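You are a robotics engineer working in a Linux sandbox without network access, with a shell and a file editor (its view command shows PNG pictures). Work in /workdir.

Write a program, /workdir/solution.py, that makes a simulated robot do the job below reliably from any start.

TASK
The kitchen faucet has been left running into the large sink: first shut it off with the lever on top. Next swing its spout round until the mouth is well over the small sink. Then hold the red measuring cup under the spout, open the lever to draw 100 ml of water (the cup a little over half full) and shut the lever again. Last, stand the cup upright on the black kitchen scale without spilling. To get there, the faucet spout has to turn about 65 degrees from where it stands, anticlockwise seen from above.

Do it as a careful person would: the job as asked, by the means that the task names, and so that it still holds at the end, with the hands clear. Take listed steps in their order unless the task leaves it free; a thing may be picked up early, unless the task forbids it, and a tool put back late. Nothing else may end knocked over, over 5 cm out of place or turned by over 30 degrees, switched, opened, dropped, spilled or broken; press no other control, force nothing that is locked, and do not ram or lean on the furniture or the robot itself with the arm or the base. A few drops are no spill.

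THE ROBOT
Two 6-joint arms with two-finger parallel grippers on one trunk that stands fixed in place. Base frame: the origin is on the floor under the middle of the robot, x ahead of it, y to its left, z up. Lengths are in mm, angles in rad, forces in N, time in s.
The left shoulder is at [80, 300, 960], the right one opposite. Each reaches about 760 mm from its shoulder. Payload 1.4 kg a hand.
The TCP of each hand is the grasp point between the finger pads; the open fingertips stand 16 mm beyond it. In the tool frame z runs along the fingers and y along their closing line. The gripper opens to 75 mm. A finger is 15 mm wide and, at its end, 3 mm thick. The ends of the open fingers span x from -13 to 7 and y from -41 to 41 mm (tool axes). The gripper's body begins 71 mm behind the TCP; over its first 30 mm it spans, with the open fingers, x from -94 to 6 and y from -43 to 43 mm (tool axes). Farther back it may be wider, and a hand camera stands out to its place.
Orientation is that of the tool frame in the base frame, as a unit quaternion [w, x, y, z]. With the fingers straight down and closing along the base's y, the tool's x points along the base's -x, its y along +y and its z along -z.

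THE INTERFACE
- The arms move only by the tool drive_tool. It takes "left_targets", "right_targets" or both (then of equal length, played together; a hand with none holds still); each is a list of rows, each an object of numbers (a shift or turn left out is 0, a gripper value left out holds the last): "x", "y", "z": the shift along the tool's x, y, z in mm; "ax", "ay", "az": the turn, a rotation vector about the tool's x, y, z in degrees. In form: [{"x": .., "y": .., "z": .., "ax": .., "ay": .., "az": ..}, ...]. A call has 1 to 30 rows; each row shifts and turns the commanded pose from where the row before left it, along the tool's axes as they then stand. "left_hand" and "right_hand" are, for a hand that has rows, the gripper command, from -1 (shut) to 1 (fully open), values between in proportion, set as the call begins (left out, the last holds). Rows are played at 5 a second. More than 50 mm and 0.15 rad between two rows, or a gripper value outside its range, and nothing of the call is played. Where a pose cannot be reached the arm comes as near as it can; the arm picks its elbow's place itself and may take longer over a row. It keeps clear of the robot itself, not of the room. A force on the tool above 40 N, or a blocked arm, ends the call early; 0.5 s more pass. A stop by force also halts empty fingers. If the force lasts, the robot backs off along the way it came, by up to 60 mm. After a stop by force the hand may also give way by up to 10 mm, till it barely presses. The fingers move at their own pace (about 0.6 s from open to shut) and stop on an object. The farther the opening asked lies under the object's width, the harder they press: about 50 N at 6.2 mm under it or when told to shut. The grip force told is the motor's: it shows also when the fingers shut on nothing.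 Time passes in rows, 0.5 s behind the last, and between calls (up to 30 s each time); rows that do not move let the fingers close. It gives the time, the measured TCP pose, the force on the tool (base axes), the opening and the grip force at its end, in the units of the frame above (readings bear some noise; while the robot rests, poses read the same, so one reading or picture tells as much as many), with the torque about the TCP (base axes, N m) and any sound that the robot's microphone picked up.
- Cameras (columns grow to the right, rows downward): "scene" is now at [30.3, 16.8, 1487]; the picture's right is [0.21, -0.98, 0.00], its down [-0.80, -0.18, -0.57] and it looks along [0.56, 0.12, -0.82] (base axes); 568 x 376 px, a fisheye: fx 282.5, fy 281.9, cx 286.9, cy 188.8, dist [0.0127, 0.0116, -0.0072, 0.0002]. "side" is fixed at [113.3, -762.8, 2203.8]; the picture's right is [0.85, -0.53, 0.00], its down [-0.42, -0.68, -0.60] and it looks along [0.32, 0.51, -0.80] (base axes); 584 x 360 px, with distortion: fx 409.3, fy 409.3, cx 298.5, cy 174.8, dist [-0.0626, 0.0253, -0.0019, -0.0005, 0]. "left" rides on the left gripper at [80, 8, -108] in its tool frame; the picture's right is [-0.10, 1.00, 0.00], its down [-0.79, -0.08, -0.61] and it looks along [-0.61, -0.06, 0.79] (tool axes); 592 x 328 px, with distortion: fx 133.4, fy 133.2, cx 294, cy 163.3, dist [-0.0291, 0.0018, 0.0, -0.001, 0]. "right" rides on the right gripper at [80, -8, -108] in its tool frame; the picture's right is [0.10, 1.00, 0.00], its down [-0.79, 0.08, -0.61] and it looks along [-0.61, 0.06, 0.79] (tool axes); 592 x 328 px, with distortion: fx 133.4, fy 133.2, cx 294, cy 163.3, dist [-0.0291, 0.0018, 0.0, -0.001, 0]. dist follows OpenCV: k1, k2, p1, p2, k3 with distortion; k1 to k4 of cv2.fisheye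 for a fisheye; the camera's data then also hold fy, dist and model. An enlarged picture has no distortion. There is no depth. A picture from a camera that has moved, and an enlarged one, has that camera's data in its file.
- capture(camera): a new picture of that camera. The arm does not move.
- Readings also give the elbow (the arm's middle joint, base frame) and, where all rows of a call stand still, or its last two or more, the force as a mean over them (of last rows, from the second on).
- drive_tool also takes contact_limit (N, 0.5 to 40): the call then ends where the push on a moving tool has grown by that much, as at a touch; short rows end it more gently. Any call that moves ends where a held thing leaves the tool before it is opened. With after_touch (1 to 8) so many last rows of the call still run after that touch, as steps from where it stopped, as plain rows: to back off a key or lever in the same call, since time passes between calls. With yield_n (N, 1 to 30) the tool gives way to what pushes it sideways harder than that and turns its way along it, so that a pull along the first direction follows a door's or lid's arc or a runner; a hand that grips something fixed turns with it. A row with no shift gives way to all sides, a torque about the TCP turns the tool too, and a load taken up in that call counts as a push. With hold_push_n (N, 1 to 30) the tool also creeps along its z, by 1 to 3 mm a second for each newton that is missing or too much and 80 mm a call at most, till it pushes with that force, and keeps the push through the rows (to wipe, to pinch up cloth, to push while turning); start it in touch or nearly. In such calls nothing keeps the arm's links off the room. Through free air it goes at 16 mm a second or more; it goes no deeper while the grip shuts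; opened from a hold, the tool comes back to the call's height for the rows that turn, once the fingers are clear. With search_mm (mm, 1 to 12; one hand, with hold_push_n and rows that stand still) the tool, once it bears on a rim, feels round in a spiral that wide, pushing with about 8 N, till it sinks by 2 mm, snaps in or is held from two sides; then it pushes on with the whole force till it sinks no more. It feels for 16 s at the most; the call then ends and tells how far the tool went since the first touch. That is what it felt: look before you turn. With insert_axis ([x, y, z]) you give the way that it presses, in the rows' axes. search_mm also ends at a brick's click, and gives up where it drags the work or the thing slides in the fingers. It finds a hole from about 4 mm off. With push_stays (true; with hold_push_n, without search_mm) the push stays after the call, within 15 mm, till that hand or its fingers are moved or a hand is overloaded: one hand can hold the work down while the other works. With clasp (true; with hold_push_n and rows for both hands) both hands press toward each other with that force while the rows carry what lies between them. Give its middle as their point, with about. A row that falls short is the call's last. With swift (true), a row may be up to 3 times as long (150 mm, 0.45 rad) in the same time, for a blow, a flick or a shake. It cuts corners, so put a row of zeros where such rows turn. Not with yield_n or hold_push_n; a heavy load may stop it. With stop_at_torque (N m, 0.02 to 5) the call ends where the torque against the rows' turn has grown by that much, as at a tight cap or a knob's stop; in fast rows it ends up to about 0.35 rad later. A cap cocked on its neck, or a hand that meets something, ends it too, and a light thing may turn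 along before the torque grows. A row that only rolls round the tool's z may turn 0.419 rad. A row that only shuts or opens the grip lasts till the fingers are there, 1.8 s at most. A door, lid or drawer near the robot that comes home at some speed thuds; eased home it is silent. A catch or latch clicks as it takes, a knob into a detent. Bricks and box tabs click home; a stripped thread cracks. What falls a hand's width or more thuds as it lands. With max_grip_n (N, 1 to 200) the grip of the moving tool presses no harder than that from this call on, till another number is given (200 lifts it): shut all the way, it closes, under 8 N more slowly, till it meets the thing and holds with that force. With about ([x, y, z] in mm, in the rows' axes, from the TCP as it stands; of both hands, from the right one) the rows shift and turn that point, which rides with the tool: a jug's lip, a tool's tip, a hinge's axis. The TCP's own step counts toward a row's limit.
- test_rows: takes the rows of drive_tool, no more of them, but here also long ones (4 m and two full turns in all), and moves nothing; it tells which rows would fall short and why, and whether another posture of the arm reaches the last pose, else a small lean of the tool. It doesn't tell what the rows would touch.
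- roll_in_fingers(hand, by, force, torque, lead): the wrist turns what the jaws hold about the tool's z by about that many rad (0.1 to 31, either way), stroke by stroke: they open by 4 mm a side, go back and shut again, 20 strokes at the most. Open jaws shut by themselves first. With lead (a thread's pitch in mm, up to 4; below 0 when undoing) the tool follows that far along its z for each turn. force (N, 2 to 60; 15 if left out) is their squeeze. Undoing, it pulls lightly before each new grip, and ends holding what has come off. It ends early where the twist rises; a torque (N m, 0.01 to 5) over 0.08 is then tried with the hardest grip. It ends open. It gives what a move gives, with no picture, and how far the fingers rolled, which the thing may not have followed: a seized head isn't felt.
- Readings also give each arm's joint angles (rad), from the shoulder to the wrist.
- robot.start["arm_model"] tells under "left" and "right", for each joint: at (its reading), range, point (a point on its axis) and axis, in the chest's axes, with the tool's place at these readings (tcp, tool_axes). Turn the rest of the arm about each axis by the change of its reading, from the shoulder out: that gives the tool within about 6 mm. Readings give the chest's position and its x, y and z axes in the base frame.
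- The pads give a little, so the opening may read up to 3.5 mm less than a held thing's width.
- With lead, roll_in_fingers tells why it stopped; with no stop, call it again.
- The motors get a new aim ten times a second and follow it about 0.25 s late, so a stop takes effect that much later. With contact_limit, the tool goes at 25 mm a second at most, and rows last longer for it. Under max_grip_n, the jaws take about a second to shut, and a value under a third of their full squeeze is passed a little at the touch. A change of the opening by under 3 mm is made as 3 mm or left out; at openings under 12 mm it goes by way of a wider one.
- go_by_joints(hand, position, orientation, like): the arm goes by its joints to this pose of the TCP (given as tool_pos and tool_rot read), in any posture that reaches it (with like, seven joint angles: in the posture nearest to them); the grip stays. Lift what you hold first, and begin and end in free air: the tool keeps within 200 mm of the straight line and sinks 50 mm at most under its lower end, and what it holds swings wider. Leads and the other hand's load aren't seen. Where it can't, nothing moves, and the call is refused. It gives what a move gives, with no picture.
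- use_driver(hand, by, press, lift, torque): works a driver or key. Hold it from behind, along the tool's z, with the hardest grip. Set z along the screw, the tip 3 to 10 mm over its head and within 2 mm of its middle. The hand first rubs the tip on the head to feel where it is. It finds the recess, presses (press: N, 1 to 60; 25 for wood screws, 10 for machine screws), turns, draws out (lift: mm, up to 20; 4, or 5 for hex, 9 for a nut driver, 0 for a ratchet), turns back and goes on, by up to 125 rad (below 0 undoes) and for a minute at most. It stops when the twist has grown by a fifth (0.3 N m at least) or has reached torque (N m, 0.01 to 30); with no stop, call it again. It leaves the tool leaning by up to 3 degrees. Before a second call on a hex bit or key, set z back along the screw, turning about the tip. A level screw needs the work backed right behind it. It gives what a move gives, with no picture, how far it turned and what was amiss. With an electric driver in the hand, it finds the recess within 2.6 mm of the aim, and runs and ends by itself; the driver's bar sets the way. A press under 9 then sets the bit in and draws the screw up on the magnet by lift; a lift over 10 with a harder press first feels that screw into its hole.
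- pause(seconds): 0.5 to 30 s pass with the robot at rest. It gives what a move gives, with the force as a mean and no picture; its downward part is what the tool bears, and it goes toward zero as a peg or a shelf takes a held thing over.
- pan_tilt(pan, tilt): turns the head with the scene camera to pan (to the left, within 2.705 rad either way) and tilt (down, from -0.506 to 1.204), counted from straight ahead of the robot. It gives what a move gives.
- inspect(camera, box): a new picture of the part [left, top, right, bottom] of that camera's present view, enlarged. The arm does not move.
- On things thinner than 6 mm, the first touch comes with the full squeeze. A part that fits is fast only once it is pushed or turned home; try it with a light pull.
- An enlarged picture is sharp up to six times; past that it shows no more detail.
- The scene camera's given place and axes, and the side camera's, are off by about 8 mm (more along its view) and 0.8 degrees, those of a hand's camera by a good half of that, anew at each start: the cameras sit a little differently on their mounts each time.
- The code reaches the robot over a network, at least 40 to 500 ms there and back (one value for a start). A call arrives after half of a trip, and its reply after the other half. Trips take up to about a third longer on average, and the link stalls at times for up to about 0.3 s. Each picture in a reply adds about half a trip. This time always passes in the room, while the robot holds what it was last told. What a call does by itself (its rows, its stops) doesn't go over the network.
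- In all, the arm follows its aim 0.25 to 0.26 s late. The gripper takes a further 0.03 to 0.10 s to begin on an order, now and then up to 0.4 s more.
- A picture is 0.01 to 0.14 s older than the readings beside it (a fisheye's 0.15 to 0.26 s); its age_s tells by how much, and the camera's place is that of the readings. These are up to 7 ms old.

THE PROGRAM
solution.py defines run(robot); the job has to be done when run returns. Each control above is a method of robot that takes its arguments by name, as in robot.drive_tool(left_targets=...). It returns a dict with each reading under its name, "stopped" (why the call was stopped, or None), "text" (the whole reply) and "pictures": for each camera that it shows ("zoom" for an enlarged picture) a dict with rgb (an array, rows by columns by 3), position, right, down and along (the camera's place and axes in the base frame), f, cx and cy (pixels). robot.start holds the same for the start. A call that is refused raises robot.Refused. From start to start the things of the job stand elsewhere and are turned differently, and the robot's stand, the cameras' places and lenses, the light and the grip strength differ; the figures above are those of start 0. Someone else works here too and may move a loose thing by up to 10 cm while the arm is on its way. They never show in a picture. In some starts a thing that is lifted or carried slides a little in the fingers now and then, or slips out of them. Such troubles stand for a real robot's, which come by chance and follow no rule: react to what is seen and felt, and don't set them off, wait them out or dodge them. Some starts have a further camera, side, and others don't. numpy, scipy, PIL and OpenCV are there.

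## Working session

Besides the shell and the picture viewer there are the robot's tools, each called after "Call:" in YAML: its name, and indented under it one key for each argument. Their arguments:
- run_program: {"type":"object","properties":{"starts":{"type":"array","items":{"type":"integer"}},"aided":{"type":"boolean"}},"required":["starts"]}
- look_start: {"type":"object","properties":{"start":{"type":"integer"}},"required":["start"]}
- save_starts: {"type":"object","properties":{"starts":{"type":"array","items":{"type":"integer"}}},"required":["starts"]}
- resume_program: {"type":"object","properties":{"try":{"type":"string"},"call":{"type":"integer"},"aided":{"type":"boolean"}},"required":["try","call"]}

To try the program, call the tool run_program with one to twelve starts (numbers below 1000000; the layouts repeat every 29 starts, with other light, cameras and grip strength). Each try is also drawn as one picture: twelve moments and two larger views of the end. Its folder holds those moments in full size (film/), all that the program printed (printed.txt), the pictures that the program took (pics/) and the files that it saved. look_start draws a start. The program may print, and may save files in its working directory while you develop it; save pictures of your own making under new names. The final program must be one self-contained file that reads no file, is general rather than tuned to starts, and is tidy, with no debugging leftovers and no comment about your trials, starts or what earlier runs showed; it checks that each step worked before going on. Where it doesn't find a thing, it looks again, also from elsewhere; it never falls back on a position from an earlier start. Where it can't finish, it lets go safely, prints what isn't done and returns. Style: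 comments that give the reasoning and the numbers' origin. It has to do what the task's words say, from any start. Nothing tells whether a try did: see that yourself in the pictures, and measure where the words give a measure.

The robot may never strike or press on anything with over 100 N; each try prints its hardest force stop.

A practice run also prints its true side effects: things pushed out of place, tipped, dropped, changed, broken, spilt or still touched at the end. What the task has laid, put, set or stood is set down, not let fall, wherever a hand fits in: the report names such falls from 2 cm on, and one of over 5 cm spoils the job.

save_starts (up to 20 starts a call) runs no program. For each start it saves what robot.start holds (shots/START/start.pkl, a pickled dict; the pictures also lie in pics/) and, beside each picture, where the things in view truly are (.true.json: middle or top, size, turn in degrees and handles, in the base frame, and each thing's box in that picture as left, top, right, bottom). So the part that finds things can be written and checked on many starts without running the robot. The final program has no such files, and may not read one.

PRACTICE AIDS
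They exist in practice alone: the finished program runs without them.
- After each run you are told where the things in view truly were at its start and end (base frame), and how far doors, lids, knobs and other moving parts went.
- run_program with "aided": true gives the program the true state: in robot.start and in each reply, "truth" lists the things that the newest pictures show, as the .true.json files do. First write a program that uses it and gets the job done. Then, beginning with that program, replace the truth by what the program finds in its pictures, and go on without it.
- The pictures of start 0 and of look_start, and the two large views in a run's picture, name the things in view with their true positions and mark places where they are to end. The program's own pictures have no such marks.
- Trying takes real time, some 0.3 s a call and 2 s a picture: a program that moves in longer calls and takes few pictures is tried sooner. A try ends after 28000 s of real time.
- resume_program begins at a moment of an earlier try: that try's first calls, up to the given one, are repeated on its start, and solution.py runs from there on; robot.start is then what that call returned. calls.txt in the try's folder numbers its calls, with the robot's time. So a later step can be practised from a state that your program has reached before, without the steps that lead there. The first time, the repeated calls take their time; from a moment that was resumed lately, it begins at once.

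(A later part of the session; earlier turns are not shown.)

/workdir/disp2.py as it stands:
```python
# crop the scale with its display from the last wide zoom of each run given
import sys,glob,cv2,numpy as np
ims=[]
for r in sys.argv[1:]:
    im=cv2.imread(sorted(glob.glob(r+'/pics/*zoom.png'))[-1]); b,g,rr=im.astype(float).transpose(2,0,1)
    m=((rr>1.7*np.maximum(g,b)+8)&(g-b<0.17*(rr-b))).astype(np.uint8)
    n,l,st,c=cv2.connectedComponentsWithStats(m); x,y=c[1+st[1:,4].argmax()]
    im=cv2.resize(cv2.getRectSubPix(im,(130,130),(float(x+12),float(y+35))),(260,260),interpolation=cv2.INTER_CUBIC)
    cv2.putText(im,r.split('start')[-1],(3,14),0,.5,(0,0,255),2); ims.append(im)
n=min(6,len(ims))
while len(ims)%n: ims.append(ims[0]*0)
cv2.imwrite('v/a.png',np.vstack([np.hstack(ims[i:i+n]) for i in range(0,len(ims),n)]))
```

Call:
run_program:
  starts: [235,236,237,238,239,240,241,242,243,244,247,248]

```text
start 235: the program ran to its end; ended at 258 s after 232 calls; force stops 0; side effects: none; picture: runs/039_start235/film.png
truly, at the start (base frame, mm): faucet lever middle [789.0, 250.0, 1071.0], turned to 20.0 degrees (shut 0.0, open 32.0); faucet spout middle [693.0, 291.0, 1029.0], turned to -22.0 degrees (shut -22.0, open 62.0); measuring cup middle [502.0, -221.0, 949.0], turned -180.0 degrees; kitchen scale pan top [645.0, -380.0, 928.0], turned -90.0 degrees; kitchen scale tare button middle [541.0, -435.0, 929.0], slid to -0.0 (shut 0.0, open 2.0); kitchen scale middle [627.0, -380.0, 919.0], turned -90.0 degrees; lime peel middle [435.0, -817.0, 923.0], turned 15.0 degrees
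truly, at the end (base frame, mm): faucet lever middle [782.0, 250.0, 1064.0], turned to 0.0 degrees (shut 0.0, open 32.0); faucet spout middle [714.0, 176.0, 1029.0], turned to 42.7 degrees (shut -22.0, open 62.0); measuring cup middle [641.0, -379.0, 967.0], turned 170.0 degrees; kitchen scale pan top [645.0, -380.0, 928.0], turned -90.0 degrees; kitchen scale tare button middle [541.0, -435.0, 929.0], slid to -0.0 (shut 0.0, open 2.0); kitchen scale middle [627.0, -380.0, 919.0], turned -90.0 degrees; lime peel middle [435.0, -817.0, 923.0], turned 15.0 degrees
truly, parts that move: faucet lever turns from 0 (shut) to 32 (open) degrees: 20 at the start, -0 to 20 on the way, 0 at the end; faucet spout turns from -22 (shut) to 62 (open) degrees: -22 at the start, -22 to 42.7 on the way, 42.7 at the end; kitchen scale tare button slides from 0 (shut) to 2 (open) mm: -0 at the start, -0 to -0 on the way, -0 at the end; blind vane seventeen turns from 0 (shut) to 70 (open) degrees: 0 at the start, 0 to 0 on the way, 0 at the end; blind vane eighteen turns from 0 (shut) to 70 (open) degrees: 0 at the start, 0 to 0 on the way, 0 at the end; blind vane sixteen turns from 0 (shut) to 70 (open) degrees: 0 at the start, 0 to 0 on the way, 0 at the end; sponge drawer slides from 0 (shut) to 390 (open) mm: 0 at the start, 0 to 0 on the way, 0 at the end; disposal switch turns from 0 (shut) to 36 (open) degrees: -0 at the start, -0 to -0 on the way, -0 at the end
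the cup holds 39 ml
the cup holds 79 ml
the cup holds 101 ml
done: the cup stands on the scale with about 101 ml

start 236: the program ran to its end; ended at 350 s after 224 calls; force stops 0; side effects: none; picture: runs/039_start236/film.png
truly, at the start (base frame, mm): faucet lever middle [789.0, 250.0, 1071.0], turned to 20.0 degrees (shut 0.0, open 32.0); faucet spout middle [693.0, 291.0, 1029.0], turned to -22.0 degrees (shut -22.0, open 62.0); measuring cup middle [407.0, -208.0, 949.0], turned 54.0 degrees; kitchen scale pan top [479.0, -380.0, 928.0], turned -90.0 degrees; kitchen scale tare button middle [375.0, -435.0, 929.0], slid to -0.0 (shut 0.0, open 2.0); kitchen scale middle [461.0, -380.0, 919.0], turned -90.0 degrees; lime peel middle [435.0, -817.0, 923.0], turned 15.0 degrees
truly, at the end (base frame, mm): faucet lever middle [782.0, 250.0, 1064.0], turned to -0.0 degrees (shut 0.0, open 32.0); faucet spout middle [712.0, 178.0, 1029.0], turned to 41.2 degrees (shut -22.0, open 62.0); measuring cup middle [488.0, -380.0, 967.0], turned 28.0 degrees; kitchen scale pan top [479.0, -380.0, 928.0], turned -90.0 degrees; kitchen scale tare button middle [375.0, -435.0, 929.0], slid to -0.0 (shut 0.0, open 2.0); kitchen scale middle [461.0, -380.0, 919.0], turned -90.0 degrees; lime peel middle [435.0, -817.0, 923.0], turned 15.0 degrees
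truly, parts that move: faucet lever turns from 0 (shut) to 32 (open) degrees: 20 at the start, -0 to 20 on the way, -0 at the end; faucet spout turns from -22 (shut) to 62 (open) degrees: -22 at the start, -22 to 41.2 on the way, 41.2 at the end; kitchen scale tare button slides from 0 (shut) to 2 (open) mm: -0 at the start, -0 to -0 on the way, -0 at the end; blind vane seventeen turns from 0 (shut) to 70 (open) degrees: 0 at the start, 0 to 0 on the way, 0 at the end; blind vane eighteen turns from 0 (shut) to 70 (open) degrees: 0 at the start, 0 to 0 on the way, 0 at the end; blind vane sixteen turns from 0 (shut) to 70 (open) degrees: 0 at the start, 0 to 0 on the way, 0 at the end; sponge drawer slides from 0 (shut) to 390 (open) mm: 0 at the start, 0 to 0 on the way, 0 at the end; disposal switch turns from 0 (shut) to 36 (open) degrees: -0 at the start, -0 to -0 on the way, -0 at the end
the cup holds 23 ml
the cup holds 56 ml
the cup holds 96 ml
done: the cup stands on the scale with about 96 ml

start 237: the program ran to its end; ended at 293 s after 218 calls; force stops 0; side effects: none; picture: runs/039_start237/film.png
truly, at the start (base frame, mm): faucet lever middle [789.0, 250.0, 1071.0], turned to 20.0 degrees (shut 0.0, open 32.0); faucet spout middle [693.0, 291.0, 1029.0], turned to -22.0 degrees (shut -22.0, open 62.0); measuring cup middle [521.0, -224.0, 949.0], turned 143.0 degrees; kitchen scale pan top [655.0, -380.0, 928.0], turned -90.0 degrees; kitchen scale tare button middle [551.0, -435.0, 929.0], slid to -0.0 (shut 0.0, open 2.0); lime peel middle [435.0, -817.0, 923.0], turned 15.0 degrees; kitchen scale middle [637.0, -380.0, 919.0], turned -90.0 degrees; dessert plate middle [435.0, -850.0, 920.0], turned 0.0 degrees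; orange peel middle [409.0, -865.0, 923.0], turned 14.0 degrees
truly, at the end (base frame, mm): faucet lever middle [782.0, 250.0, 1064.0], turned to 0.0 degrees (shut 0.0, open 32.0); faucet spout middle [715.0, 175.0, 1029.0], turned to 42.8 degrees (shut -22.0, open 62.0); measuring cup middle [653.0, -379.0, 967.0], turned 135.0 degrees; kitchen scale pan top [655.0, -380.0, 928.0], turned -90.0 degrees; kitchen scale tare button middle [551.0, -435.0, 929.0], slid to -0.0 (shut 0.0, open 2.0); kitchen scale middle [637.0, -380.0, 919.0], turned -90.0 degrees; lime peel middle [435.0, -817.0, 923.0], turned 15.0 degrees
truly, parts that move: faucet lever turns from 0 (shut) to 32 (open) degrees: 20 at the start, -0 to 20 on the way, 0 at the end; faucet spout turns from -22 (shut) to 62 (open) degrees: -22 at the start, -22 to 42.8 on the way, 42.8 at the end; kitchen scale tare button slides from 0 (shut) to 2 (open) mm: -0 at the start, -0 to -0 on the way, -0 at the end; blind vane seventeen turns from 0 (shut) to 70 (open) degrees: 0 at the start, 0 to 0 on the way, 0 at the end; blind vane eighteen turns from 0 (shut) to 70 (open) degrees: 0 at the start, 0 to 0 on the way, 0 at the end; blind vane sixteen turns from 0 (shut) to 70 (open) degrees: 0 at the start, 0 to 0 on the way, 0 at the end; blind vane nineteen turns from 0 (shut) to 70 (open) degrees: 0 at the start, 0 to 0 on the way, 0 at the end; blind vane fifteen turns from 0 (shut) to 70 (open) degrees: 0 at the start, 0 to 0 on the way, 0 at the end
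the cup holds 33 ml
the cup holds 73 ml
the cup holds 98 ml
done: the cup stands on the scale with about 98 ml

start 238: the program ran to its end; ended at 252 s after 213 calls; force stops 0; side effects: none; picture: runs/039_start238/film.png
truly, at the start (base frame, mm): faucet lever middle [789.0, 250.0, 1071.0], turned to 20.0 degrees (shut 0.0, open 32.0); faucet spout middle [693.0, 291.0, 1029.0], turned to -22.0 degrees (shut -22.0, open 62.0); measuring cup middle [679.0, -206.0, 949.0], turned 127.0 degrees; kitchen scale pan top [644.0, -380.0, 928.0], turned -90.0 degrees; kitchen scale tare button middle [540.0, -435.0, 929.0], slid to -0.0 (shut 0.0, open 2.0); kitchen scale middle [626.0, -380.0, 919.0], turned -90.0 degrees; lime peel middle [435.0, -817.0, 923.0], turned 15.0 degrees; dessert plate middle [435.0, -850.0, 920.0], turned 0.0 degrees; orange peel middle [409.0, -865.0, 923.0], turned 14.0 degrees
truly, at the end (base frame, mm): faucet lever middle [782.0, 250.0, 1064.0], turned to -0.0 degrees (shut 0.0, open 32.0); faucet spout middle [715.0, 175.0, 1029.0], turned to 43.1 degrees (shut -22.0, open 62.0); measuring cup middle [648.0, -383.0, 967.0], turned 104.0 degrees; kitchen scale pan top [644.0, -380.0, 928.0], turned -90.0 degrees; kitchen scale tare button middle [540.0, -435.0, 929.0], slid to -0.0 (shut 0.0, open 2.0); kitchen scale middle [626.0, -380.0, 919.0], turned -90.0 degrees; lime peel middle [435.0, -817.0, 923.0], turned 15.0 degrees
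truly, parts that move: faucet lever turns from 0 (shut) to 32 (open) degrees: 20 at the start, -0 to 20 on the way, -0 at the end; faucet spout turns from -22 (shut) to 62 (open) degrees: -22 at the start, -22 to 43.1 on the way, 43.1 at the end; kitchen scale tare button slides from 0 (shut) to 2 (open) mm: -0 at the start, -0 to -0 on the way, -0 at the end; blind vane seventeen turns from 0 (shut) to 70 (open) degrees: 0 at the start, 0 to 0 on the way, 0 at the end; blind vane eighteen turns from 0 (shut) to 70 (open) degrees: 0 at the start, 0 to 0 on the way, 0 at the end; blind vane sixteen turns from 0 (shut) to 70 (open) degrees: 0 at the start, 0 to 0 on the way, 0 at the end; disposal switch turns from 0 (shut) to 36 (open) degrees: -0 at the start, -0 to -0 on the way, -0 at the end; sponge drawer slides from 0 (shut) to 390 (open) mm: 0 at the start, 0 to 0 on the way, 0 at the end
the cup holds 32 ml
the cup holds 91 ml
the cup holds 99 ml
done: the cup stands on the scale with about 99 ml

start 239: the program ran to its end; ended at 235 s after 216 calls; force stops 0; side effects: none; picture: runs/039_start239/film.png
truly, at the start (base frame, mm): faucet lever middle [789.0, 200.0, 1071.0], turned to 20.0 degrees (shut 0.0, open 32.0); faucet spout middle [693.0, 241.0, 1029.0], turned to -22.0 degrees (shut -22.0, open 62.0); measuring cup middle [575.0, -289.0, 949.0], turned -178.0 degrees; kitchen scale pan top [568.0, -490.0, 928.0], turned -90.0 degrees; kitchen scale tare button middle [464.0, -545.0, 929.0], slid to -0.0 (shut 0.0, open 2.0); kitchen scale middle [550.0, -490.0, 919.0], turned -90.0 degrees
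truly, at the end (base frame, mm): faucet lever middle [782.0, 200.0, 1064.0], turned to -0.0 degrees (shut 0.0, open 32.0); faucet spout middle [713.0, 128.0, 1029.0], turned to 41.3 degrees (shut -22.0, open 62.0); measuring cup middle [561.0, -490.0, 967.0], turned 159.0 degrees; kitchen scale pan top [568.0, -490.0, 928.0], turned -90.0 degrees; kitchen scale tare button middle [464.0, -545.0, 929.0], slid to -0.0 (shut 0.0, open 2.0); kitchen scale middle [550.0, -490.0, 919.0], turned -90.0 degrees
truly, parts that move: faucet lever turns from 0 (shut) to 32 (open) degrees: 20 at the start, -0 to 20 on the way, -0 at the end; faucet spout turns from -22 (shut) to 62 (open) degrees: -22 at the start, -22 to 41.3 on the way, 41.3 at the end; kitchen scale tare button slides from 0 (shut) to 2 (open) mm: -0 at the start, -0 to -0 on the way, -0 at the end; blind vane seventeen turns from 0 (shut) to 70 (open) degrees: 0 at the start, 0 to 0 on the way, 0 at the end; blind vane eighteen turns from 0 (shut) to 70 (open) degrees: 0 at the start, 0 to 0 on the way, 0 at the end; blind vane sixteen turns from 0 (shut) to 70 (open) degrees: 0 at the start, 0 to 0 on the way, 0 at the end; sponge drawer slides from 0 (shut) to 390 (open) mm: 0 at the start, 0 to 0 on the way, 0 at the end; disposal switch turns from 0 (shut) to 36 (open) degrees: -0 at the start, -0 to -0 on the way, -0 at the end
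the cup holds 38 ml
the cup holds 81 ml
the cup holds 99 ml
done: the cup stands on the scale with about 99 ml

start 240: the program ran to its end; ended at 247 s after 222 calls; force stops 0; side effects: none; picture: runs/039_start240/film.png
truly, at the start (base frame, mm): faucet lever middle [789.0, 250.0, 1071.0], turned to 20.0 degrees (shut 0.0, open 32.0); faucet spout middle [693.0, 291.0, 1029.0], turned to -22.0 degrees (shut -22.0, open 62.0); measuring cup middle [629.0, -184.0, 949.0], turned -179.0 degrees; kitchen scale pan top [605.0, -380.0, 928.0], turned -90.0 degrees; kitchen scale tare button middle [501.0, -435.0, 929.0], slid to -0.0 (shut 0.0, open 2.0); kitchen scale middle [587.0, -380.0, 919.0], turned -90.0 degrees; lime peel middle [435.0, -817.0, 923.0], turned 15.0 degrees
truly, at the end (base frame, mm): faucet lever middle [782.0, 250.0, 1064.0], turned to -0.0 degrees (shut 0.0, open 32.0); faucet spout middle [714.0, 176.0, 1029.0], turned to 42.3 degrees (shut -22.0, open 62.0); measuring cup middle [599.0, -382.0, 967.0], turned 168.0 degrees; kitchen scale pan top [605.0, -380.0, 928.0], turned -90.0 degrees; kitchen scale tare button middle [501.0, -435.0, 929.0], slid to -0.0 (shut 0.0, open 2.0); kitchen scale middle [587.0, -380.0, 919.0], turned -90.0 degrees; lime peel middle [435.0, -817.0, 923.0], turned 15.0 degrees
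truly, parts that move: faucet lever turns from 0 (shut) to 32 (open) degrees: 20 at the start, -0 to 20 on the way, -0 at the end; faucet spout turns from -22 (shut) to 62 (open) degrees: -22 at the start, -22 to 42.3 on the way, 42.3 at the end; kitchen scale tare button slides from 0 (shut) to 2 (open) mm: -0 at the start, -0 to -0 on the way, -0 at the end; blind vane seventeen turns from 0 (shut) to 70 (open) degrees: 0 at the start, 0 to 0 on the way, 0 at the end; blind vane eighteen turns from 0 (shut) to 70 (open) degrees: 0 at the start, 0 to 0 on the way, 0 at the end; blind vane sixteen turns from 0 (shut) to 70 (open) degrees: 0 at the start, 0 to 0 on the way, 0 at the end; sponge drawer slides from 0 (shut) to 390 (open) mm: 0 at the start, 0 to 0 on the way, 0 at the end; disposal switch turns from 0 (shut) to 36 (open) degrees: -0 at the start, -0 to -0 on the way, -0 at the end
the cup holds 36 ml
the cup holds 76 ml
the cup holds 103 ml
done: the cup stands on the scale with about 103 ml

start 241: the program ran to its end; ended at 362 s after 270 calls; force stops 0; side effects: none; picture: runs/039_start241/film.png
truly, at the start (base frame, mm): faucet lever middle [839.0, 250.0, 1071.0], turned to 20.0 degrees (shut 0.0, open 32.0); faucet spout middle [743.0, 291.0, 1029.0], turned to -22.0 degrees (shut -22.0, open 62.0); measuring cup middle [489.0, -246.0, 949.0], turned -84.0 degrees; kitchen scale pan top [618.0, -503.0, 928.0], turned -90.0 degrees; kitchen scale tare button middle [514.0, -558.0, 929.0], slid to -0.0 (shut 0.0, open 2.0); kitchen scale middle [600.0, -503.0, 919.0], turned -90.0 degrees; sponge drawer middle [592.0, -415.0, 675.0], slid to 0.0 (shut 0.0, open 390.0)
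truly, at the end (base frame, mm): faucet lever middle [832.0, 250.0, 1064.0], turned to 0.0 degrees (shut 0.0, open 32.0); faucet spout middle [764.0, 176.0, 1029.0], turned to 42.3 degrees (shut -22.0, open 62.0); measuring cup middle [614.0, -504.0, 967.0], turned -94.0 degrees; kitchen scale pan top [618.0, -503.0, 928.0], turned -90.0 degrees; kitchen scale tare button middle [514.0, -558.0, 929.0], slid to -0.0 (shut 0.0, open 2.0); kitchen scale middle [600.0, -503.0, 919.0], turned -90.0 degrees
truly, parts that move: faucet lever turns from 0 (shut) to 32 (open) degrees: 20 at the start, -0 to 20 on the way, 0 at the end; faucet spout turns from -22 (shut) to 62 (open) degrees: -22 at the start, -22 to 42.3 on the way, 42.3 at the end; kitchen scale tare button slides from 0 (shut) to 2 (open) mm: -0 at the start, -0 to -0 on the way, -0 at the end; sponge drawer slides from 0 (shut) to 390 (open) mm: 0 at the start, 0 to 0 on the way, 0 at the end; blind vane seventeen turns from 0 (shut) to 70 (open) degrees: 0 at the start, 0 to 0 on the way, 0 at the end; blind vane eighteen turns from 0 (shut) to 70 (open) degrees: 0 at the start, 0 to 0 on the way, 0 at the end; blind vane sixteen turns from 0 (shut) to 70 (open) degrees: 0 at the start, 0 to 0 on the way, 0 at the end; blind vane nineteen turns from 0 (shut) to 70 (open) degrees: 0 at the start, 0 to 0 on the way, 0 at the end
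the cup holds 28 ml
the cup holds 81 ml
the cup holds 103 ml
done: the cup stands on the scale with about 103 ml

start 242: the program ran to its end; ended at 264 s after 221 calls; force stops 0; side effects: none; picture: runs/039_start242/film.png
truly, at the start (base frame, mm): faucet lever middle [789.0, 250.0, 1071.0], turned to 20.0 degrees (shut 0.0, open 32.0); faucet spout middle [693.0, 291.0, 1029.0], turned to -22.0 degrees (shut -22.0, open 62.0); measuring cup middle [472.0, -284.0, 949.0], turned 16.0 degrees; kitchen scale pan top [568.0, -438.0, 928.0], turned -90.0 degrees; kitchen scale tare button middle [464.0, -493.0, 929.0], slid to -0.0 (shut 0.0, open 2.0); kitchen scale middle [550.0, -438.0, 919.0], turned -90.0 degrees; lime peel middle [435.0, -817.0, 923.0], turned 15.0 degrees
truly, at the end (base frame, mm): faucet lever middle [782.0, 250.0, 1064.0], turned to -0.0 degrees (shut 0.0, open 32.0); faucet spout middle [715.0, 175.0, 1029.0], turned to 43.1 degrees (shut -22.0, open 62.0); measuring cup middle [566.0, -436.0, 967.0], turned -1.0 degrees; kitchen scale pan top [568.0, -438.0, 928.0], turned -90.0 degrees; kitchen scale tare button middle [464.0, -493.0, 929.0], slid to -0.0 (shut 0.0, open 2.0); kitchen scale middle [550.0, -438.0, 919.0], turned -90.0 degrees; lime peel middle [435.0, -817.0, 923.0], turned 15.0 degrees
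truly, parts that move: faucet lever turns from 0 (shut) to 32 (open) degrees: 20 at the start, -0 to 20 on the way, -0 at the end; faucet spout turns from -22 (shut) to 62 (open) degrees: -22 at the start, -22 to 43.1 on the way, 43.1 at the end; kitchen scale tare button slides from 0 (shut) to 2 (open) mm: -0 at the start, -0 to -0 on the way, -0 at the end; blind vane seventeen turns from 0 (shut) to 70 (open) degrees: 0 at the start, 0 to 0 on the way, 0 at the end; blind vane eighteen turns from 0 (shut) to 70 (open) degrees: 0 at the start, 0 to 0 on the way, 0 at the end; blind vane sixteen turns from 0 (shut) to 70 (open) degrees: 0 at the start, 0 to 0 on the way, 0 at the end; sponge drawer slides from 0 (shut) to 390 (open) mm: 0 at the start, 0 to 0 on the way, 0 at the end; disposal switch turns from 0 (shut) to 36 (open) degrees: -0 at the start, -0 to -0 on the way, -0 at the end
the cup holds 30 ml
the cup holds 88 ml
the cup holds 102 ml
done: the cup stands on the scale with about 102 ml

start 243: the program ran to its end; ended at 262 s after 223 calls; force stops 0; side effects: none; picture: runs/039_start243/film.png
truly, at the start (base frame, mm): faucet lever middle [789.0, 250.0, 1071.0], turned to 20.0 degrees (shut 0.0, open 32.0); faucet spout middle [693.0, 291.0, 1029.0], turned to -22.0 degrees (shut -22.0, open 62.0); measuring cup middle [424.0, -267.0, 949.0], turned -123.0 degrees; kitchen scale pan top [568.0, -415.0, 928.0], turned -90.0 degrees; kitchen scale tare button middle [464.0, -470.0, 929.0], slid to -0.0 (shut 0.0, open 2.0); kitchen scale middle [550.0, -415.0, 919.0], turned -90.0 degrees; lime peel middle [435.0, -817.0, 923.0], turned 15.0 degrees
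truly, at the end (base frame, mm): faucet lever middle [782.0, 250.0, 1064.0], turned to -0.0 degrees (shut 0.0, open 32.0); faucet spout middle [714.0, 176.0, 1029.0], turned to 42.4 degrees (shut -22.0, open 62.0); measuring cup middle [565.0, -416.0, 967.0], turned -140.0 degrees; kitchen scale pan top [568.0, -415.0, 928.0], turned -90.0 degrees; kitchen scale tare button middle [464.0, -470.0, 929.0], slid to -0.0 (shut 0.0, open 2.0); kitchen scale middle [550.0, -415.0, 919.0], turned -90.0 degrees
truly, parts that move: faucet lever turns from 0 (shut) to 32 (open) degrees: 20 at the start, -0 to 20 on the way, -0 at the end; faucet spout turns from -22 (shut) to 62 (open) degrees: -22 at the start, -22 to 42.4 on the way, 42.4 at the end; kitchen scale tare button slides from 0 (shut) to 2 (open) mm: -0 at the start, -0 to -0 on the way, -0 at the end; blind vane seventeen turns from 0 (shut) to 70 (open) degrees: 0 at the start, 0 to 0 on the way, 0 at the end; blind vane eighteen turns from 0 (shut) to 70 (open) degrees: 0 at the start, 0 to 0 on the way, 0 at the end; blind vane sixteen turns from 0 (shut) to 70 (open) degrees: 0 at the start, 0 to 0 on the way, 0 at the end; sponge drawer slides from 0 (shut) to 390 (open) mm: 0 at the start, 0 to 0 on the way, 0 at the end
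the cup holds 31 ml
the cup holds 85 ml
the cup holds 102 ml
done: the cup stands on the scale with about 102 ml

start 244: the program ran to its end; ended at 307 s after 282 calls; force stops 0; side effects: none; picture: runs/039_start244/film.png
truly, at the start (base frame, mm): faucet lever middle [789.0, 250.0, 1071.0], turned to 20.0 degrees (shut 0.0, open 32.0); faucet spout middle [693.0, 291.0, 1029.0], turned to -22.0 degrees (shut -22.0, open 62.0); measuring cup middle [490.0, -228.0, 949.0], turned 176.0 degrees; kitchen scale pan top [527.0, -380.0, 928.0], turned -90.0 degrees; kitchen scale tare button middle [423.0, -435.0, 929.0], slid to -0.0 (shut 0.0, open 2.0); kitchen scale middle [509.0, -380.0, 919.0], turned -90.0 degrees; lime peel middle [435.0, -817.0, 923.0], turned 15.0 degrees; dessert plate middle [435.0, -850.0, 920.0], turned 0.0 degrees; orange peel middle [409.0, -865.0, 923.0], turned 14.0 degrees
truly, at the end (base frame, mm): faucet lever middle [782.0, 250.0, 1064.0], turned to 0.0 degrees (shut 0.0, open 32.0); faucet spout middle [713.0, 177.0, 1029.0], turned to 41.7 degrees (shut -22.0, open 62.0); measuring cup middle [524.0, -382.0, 967.0], turned 169.0 degrees; kitchen scale pan top [527.0, -380.0, 928.0], turned -90.0 degrees; kitchen scale tare button middle [423.0, -435.0, 929.0], slid to -0.0 (shut 0.0, open 2.0); kitchen scale middle [509.0, -380.0, 919.0], turned -90.0 degrees; lime peel middle [435.0, -817.0, 923.0], turned 15.0 degrees
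truly, parts that move: faucet lever turns from 0 (shut) to 32 (open) degrees: 20 at the start, -0 to 20 on the way, 0 at the end; faucet spout turns from -22 (shut) to 62 (open) degrees: -22 at the start, -22 to 41.7 on the way, 41.7 at the end; kitchen scale tare button slides from 0 (shut) to 2 (open) mm: -0 at the start, -0 to -0 on the way, -0 at the end; blind vane seventeen turns from 0 (shut) to 70 (open) degrees: 0 at the start, 0 to 0 on the way, 0 at the end; blind vane eighteen turns from 0 (shut) to 70 (open) degrees: 0 at the start, 0 to 0 on the way, 0 at the end; blind vane sixteen turns from 0 (shut) to 70 (open) degrees: 0 at the start, 0 to 0 on the way, 0 at the end; sponge drawer slides from 0 (shut) to 390 (open) mm: 0 at the start, 0 to 0 on the way, 0 at the end; disposal switch turns from 0 (shut) to 36 (open) degrees: -0 at the start, -0 to -0 on the way, -0 at the end
the cup holds 27 ml
the cup holds 73 ml
the cup holds 100 ml
done: the cup stands on the scale with about 100 ml

start 247: the program ran to its end; ended at 392 s after 290 calls; force stops 0; side effects: none; picture: runs/039_start247/film.png
truly, at the start (base frame, mm): faucet lever middle [789.0, 350.0, 1071.0], turned to 20.0 degrees (shut 0.0, open 32.0); faucet spout middle [693.0, 391.0, 1029.0], turned to -22.0 degrees (shut -22.0, open 62.0); measuring cup middle [388.0, -186.0, 949.0], turned 28.0 degrees; kitchen scale pan top [568.0, -364.0, 928.0], turned -90.0 degrees; kitchen scale tare button middle [464.0, -419.0, 929.0], slid to -0.0 (shut 0.0, open 2.0); kitchen scale middle [550.0, -364.0, 919.0], turned -90.0 degrees; lime peel middle [435.0, -717.0, 923.0], turned 15.0 degrees; orange peel middle [409.0, -765.0, 923.0], turned 14.0 degrees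; dessert plate middle [435.0, -750.0, 920.0], turned 0.0 degrees; orange peel middle [463.0, -762.0, 922.0], turned 74.0 degrees
truly, at the end (base frame, mm): faucet lever middle [782.0, 350.0, 1064.0], turned to 0.0 degrees (shut 0.0, open 32.0); faucet spout middle [714.0, 276.0, 1029.0], turned to 42.3 degrees (shut -22.0, open 62.0); measuring cup middle [567.0, -365.0, 967.0], turned -5.0 degrees; kitchen scale pan top [568.0, -364.0, 928.0], turned -90.0 degrees; kitchen scale tare button middle [464.0, -419.0, 929.0], slid to -0.0 (shut 0.0, open 2.0); kitchen scale middle [550.0, -364.0, 919.0], turned -90.0 degrees; lime peel middle [435.0, -717.0, 923.0], turned 15.0 degrees; dessert plate middle [435.0, -750.0, 920.0], turned 0.0 degrees; orange peel middle [409.0, -765.0, 923.0], turned 14.0 degrees; orange peel middle [463.0, -762.0, 922.0], turned 74.0 degrees
truly, parts that move: faucet lever turns from 0 (shut) to 32 (open) degrees: 20 at the start, -0 to 20 on the way, 0 at the end; faucet spout turns from -22 (shut) to 62 (open) degrees: -22 at the start, -22 to 42.3 on the way, 42.3 at the end; kitchen scale tare button slides from 0 (shut) to 2 (open) mm: -0 at the start, -0 to -0 on the way, -0 at the end; blind vane seventeen turns from 0 (shut) to 70 (open) degrees: 0 at the start, 0 to 0 on the way, 0 at the end; blind vane eighteen turns from 0 (shut) to 70 (open) degrees: 0 at the start, 0 to 0 on the way, 0 at the end; blind vane sixteen turns from 0 (shut) to 70 (open) degrees: 0 at the start, 0 to 0 on the way, 0 at the end; blind vane nineteen turns from 0 (shut) to 70 (open) degrees: 0 at the start, 0 to 0 on the way, 0 at the end; sponge drawer slides from 0 (shut) to 390 (open) mm: 0 at the start, 0 to 0 on the way, 0 at the end
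the cup holds 22 ml
the cup holds 57 ml
the cup holds 95 ml
the cup holds 100 ml
done: the cup stands on the scale with about 100 ml

start 248: the program ran to its end; ended at 239 s after 229 calls; force stops 0; side effects: none; picture: runs/039_start248/film.png
truly, at the start (base frame, mm): faucet lever middle [789.0, 250.0, 1071.0], turned to 20.0 degrees (shut 0.0, open 32.0); faucet spout middle [693.0, 291.0, 1029.0], turned to -22.0 degrees (shut -22.0, open 62.0); measuring cup middle [473.0, -256.0, 949.0], turned -177.0 degrees; kitchen scale pan top [648.0, -380.0, 928.0], turned -90.0 degrees; kitchen scale middle [630.0, -380.0, 919.0], turned -90.0 degrees; lime peel middle [435.0, -817.0, 923.0], turned 15.0 degrees
truly, at the end (base frame, mm): faucet lever middle [782.0, 250.0, 1064.0], turned to 0.0 degrees (shut 0.0, open 32.0); faucet spout middle [714.0, 176.0, 1029.0], turned to 42.5 degrees (shut -22.0, open 62.0); measuring cup middle [646.0, -380.0, 967.0], turned 171.0 degrees; kitchen scale pan top [648.0, -380.0, 928.0], turned -90.0 degrees; kitchen scale tare button middle [544.0, -435.0, 929.0], slid to -0.0 (shut 0.0, open 2.0); kitchen scale middle [630.0, -380.0, 919.0], turned -90.0 degrees; lime peel middle [435.0, -817.0, 923.0], turned 15.0 degrees
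truly, parts that move: faucet lever turns from 0 (shut) to 32 (open) degrees: 20 at the start, -0 to 20 on the way, 0 at the end; faucet spout turns from -22 (shut) to 62 (open) degrees: -22 at the start, -22 to 42.5 on the way, 42.5 at the end; kitchen scale tare button slides from 0 (shut) to 2 (open) mm: -0 at the start, -0 to -0 on the way, -0 at the end; blind vane seventeen turns from 0 (shut) to 70 (open) degrees: 0 at the start, 0 to 0 on the way, 0 at the end; blind vane eighteen turns from 0 (shut) to 70 (open) degrees: 0 at the start, 0 to 0 on the way, 0 at the end; blind vane sixteen turns from 0 (shut) to 70 (open) degrees: 0 at the start, 0 to 0 on the way, 0 at the end; sponge drawer slides from 0 (shut) to 390 (open) mm: 0 at the start, 0 to 0 on the way, 0 at the end; disposal switch turns from 0 (shut) to 36 (open) degrees: -0 at the start, -0 to -0 on the way, -0 at the end
the cup holds 34 ml
the cup holds 78 ml
the cup holds 104 ml
done: the cup stands on the scale with about 104 ml
```

```bash
cd /workdir && md5sum solution.py final_v3.py && ls -d runs/039* && python3 disp2.py runs/039* && ls -la v/a.png
```

```text
2dbd1c44af0c41783b3b89af0c47ed76  solution.py
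2dbd1c44af0c41783b3b89af0c47ed76  final_v3.py
runs/039_start235
runs/039_start236
runs/039_start237
runs/039_start238
runs/039_start239
runs/039_start240
runs/039_start241
runs/039_start242
runs/039_start243
runs/039_start244
runs/039_start247
runs/039_start248
-rw-r--r-- 1 agent agent 1131019 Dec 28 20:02 v/a.png
```

View /workdir/v/a.png

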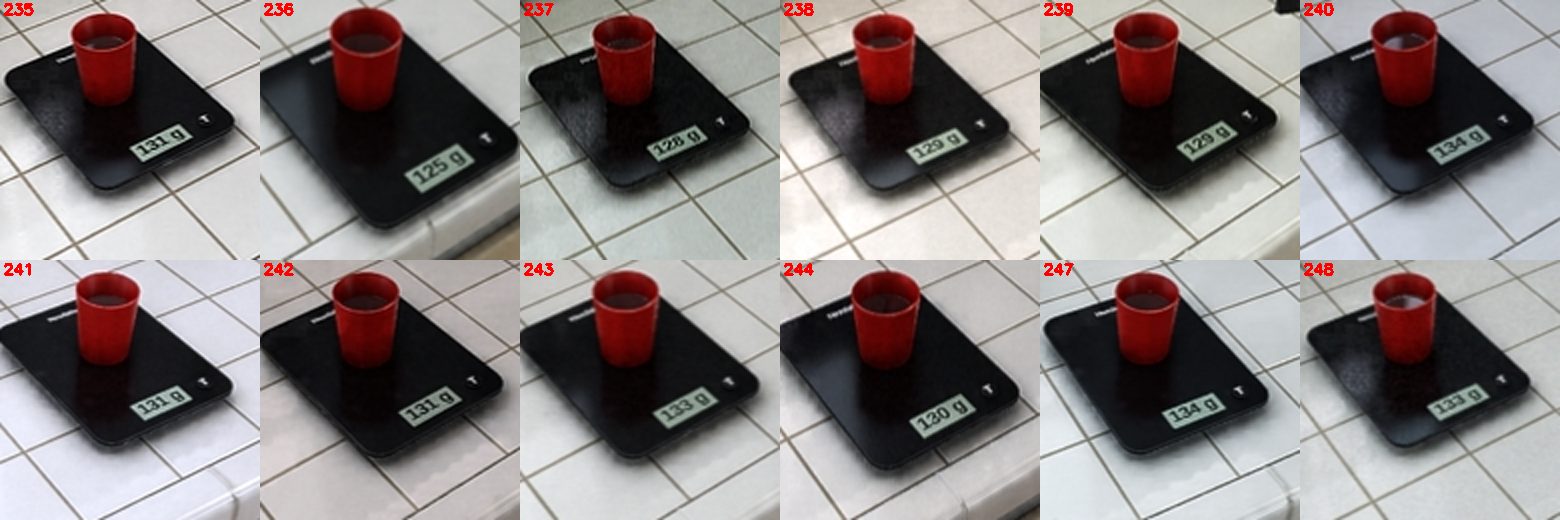

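```bash
cd /workdir && cat disp2.py; for d in runs/039*; do echo "== $d"; ls $d | tr '\n' ' '; echo; cat $d/printed.txt | tail -8; wc -l $d/calls.txt; done
```

```text
# crop the scale with its display from the last wide zoom of each run given
import sys,glob,cv2,numpy as np
ims=[]
for r in sys.argv[1:]:
    im=cv2.imread(sorted(glob.glob(r+'/pics/*zoom.png'))[-1]); b,g,rr=im.astype(float).transpose(2,0,1)
    m=((rr>1.7*np.maximum(g,b)+8)&(g-b<0.17*(rr-b))).astype(np.uint8)
    n,l,st,c=cv2.connectedComponentsWithStats(m); x,y=c[1+st[1:,4].argmax()]
    im=cv2.resize(cv2.getRectSubPix(im,(130,130),(float(x+12),float(y+35))),(260,260),interpolation=cv2.INTER_CUBIC)
    cv2.putText(im,r.split('start')[-1],(3,14),0,.5,(0,0,255),2); ims.append(im)
n=min(6,len(ims))
while len(ims)%n: ims.append(ims[0]*0)
cv2.imwrite('v/a.png',np.vstack([np.hstack(ims[i:i+n]) for i in range(0,len(ims),n)]))
== runs/039_start235
calls.txt film film.png pics printed.txt solution.py 
the cup holds 39 ml
the cup holds 79 ml
the cup holds 101 ml
done: the cup stands on the scale with about 101 ml
232 runs/039_start235/calls.txt
== runs/039_start236
calls.txt film film.png pics printed.txt solution.py 
the cup holds 23 ml
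the cup holds 56 ml
the cup holds 96 ml
done: the cup stands on the scale with about 96 ml
224 runs/039_start236/calls.txt
== runs/039_start237
calls.txt film film.png pics printed.txt solution.py 
the cup holds 33 ml
the cup holds 73 ml
the cup holds 98 ml
done: the cup stands on the scale with about 98 ml
218 runs/039_start237/calls.txt
== runs/039_start238
calls.txt film film.png pics printed.txt solution.py 
the cup holds 32 ml
the cup holds 91 ml
the cup holds 99 ml
done: the cup stands on the scale with about 99 ml
213 runs/039_start238/calls.txt
== runs/039_start239
calls.txt film film.png pics printed.txt solution.py 
the cup holds 38 ml
the cup holds 81 ml
the cup holds 99 ml
done: the cup stands on the scale with about 99 ml
216 runs/039_start239/calls.txt
== runs/039_start240
calls.txt film film.png pics printed.txt solution.py 
the cup holds 36 ml
the cup holds 76 ml
the cup holds 103 ml
done: the cup stands on the scale with about 103 ml
222 runs/039_start240/calls.txt
== runs/039_start241
calls.txt film film.png pics printed.txt solution.py 
the cup holds 28 ml
the cup holds 81 ml
the cup holds 103 ml
done: the cup stands on the scale with about 103 ml
270 runs/039_start241/calls.txt
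== runs/039_start242
calls.txt film film.png pics printed.txt solution.py 
the cup holds 30 ml
the cup holds 88 ml
the cup holds 102 ml
done: the cup stands on the scale with about 102 ml
221 runs/039_start242/calls.txt
== runs/039_start243
calls.txt film film.png pics printed.txt solution.py 
the cup holds 31 ml
the cup holds 85 ml
the cup holds 102 ml
done: the cup stands on the scale with about 102 ml
223 runs/039_start243/calls.txt
== runs/039_start244
calls.txt film film.png pics printed.txt solution.py 
the cup holds 27 ml
the cup holds 73 ml
the cup holds 100 ml
done: the cup stands on the scale with about 100 ml
282 runs/039_start244/calls.txt
== runs/039_start247
calls.txt film film.png pics printed.txt solution.py 
the cup holds 22 ml
the cup holds 57 ml
the cup holds 95 ml
the cup holds 100 ml
done: the cup stands on the scale with about 100 ml
290 runs/039_start247/calls.txt
== runs/039_start248
calls.txt film film.png pics printed.txt solution.py 
the cup holds 34 ml
the cup holds 78 ml
the cup holds 104 ml
done: the cup stands on the scale with about 104 ml
229 runs/039_start248/calls.txt
```

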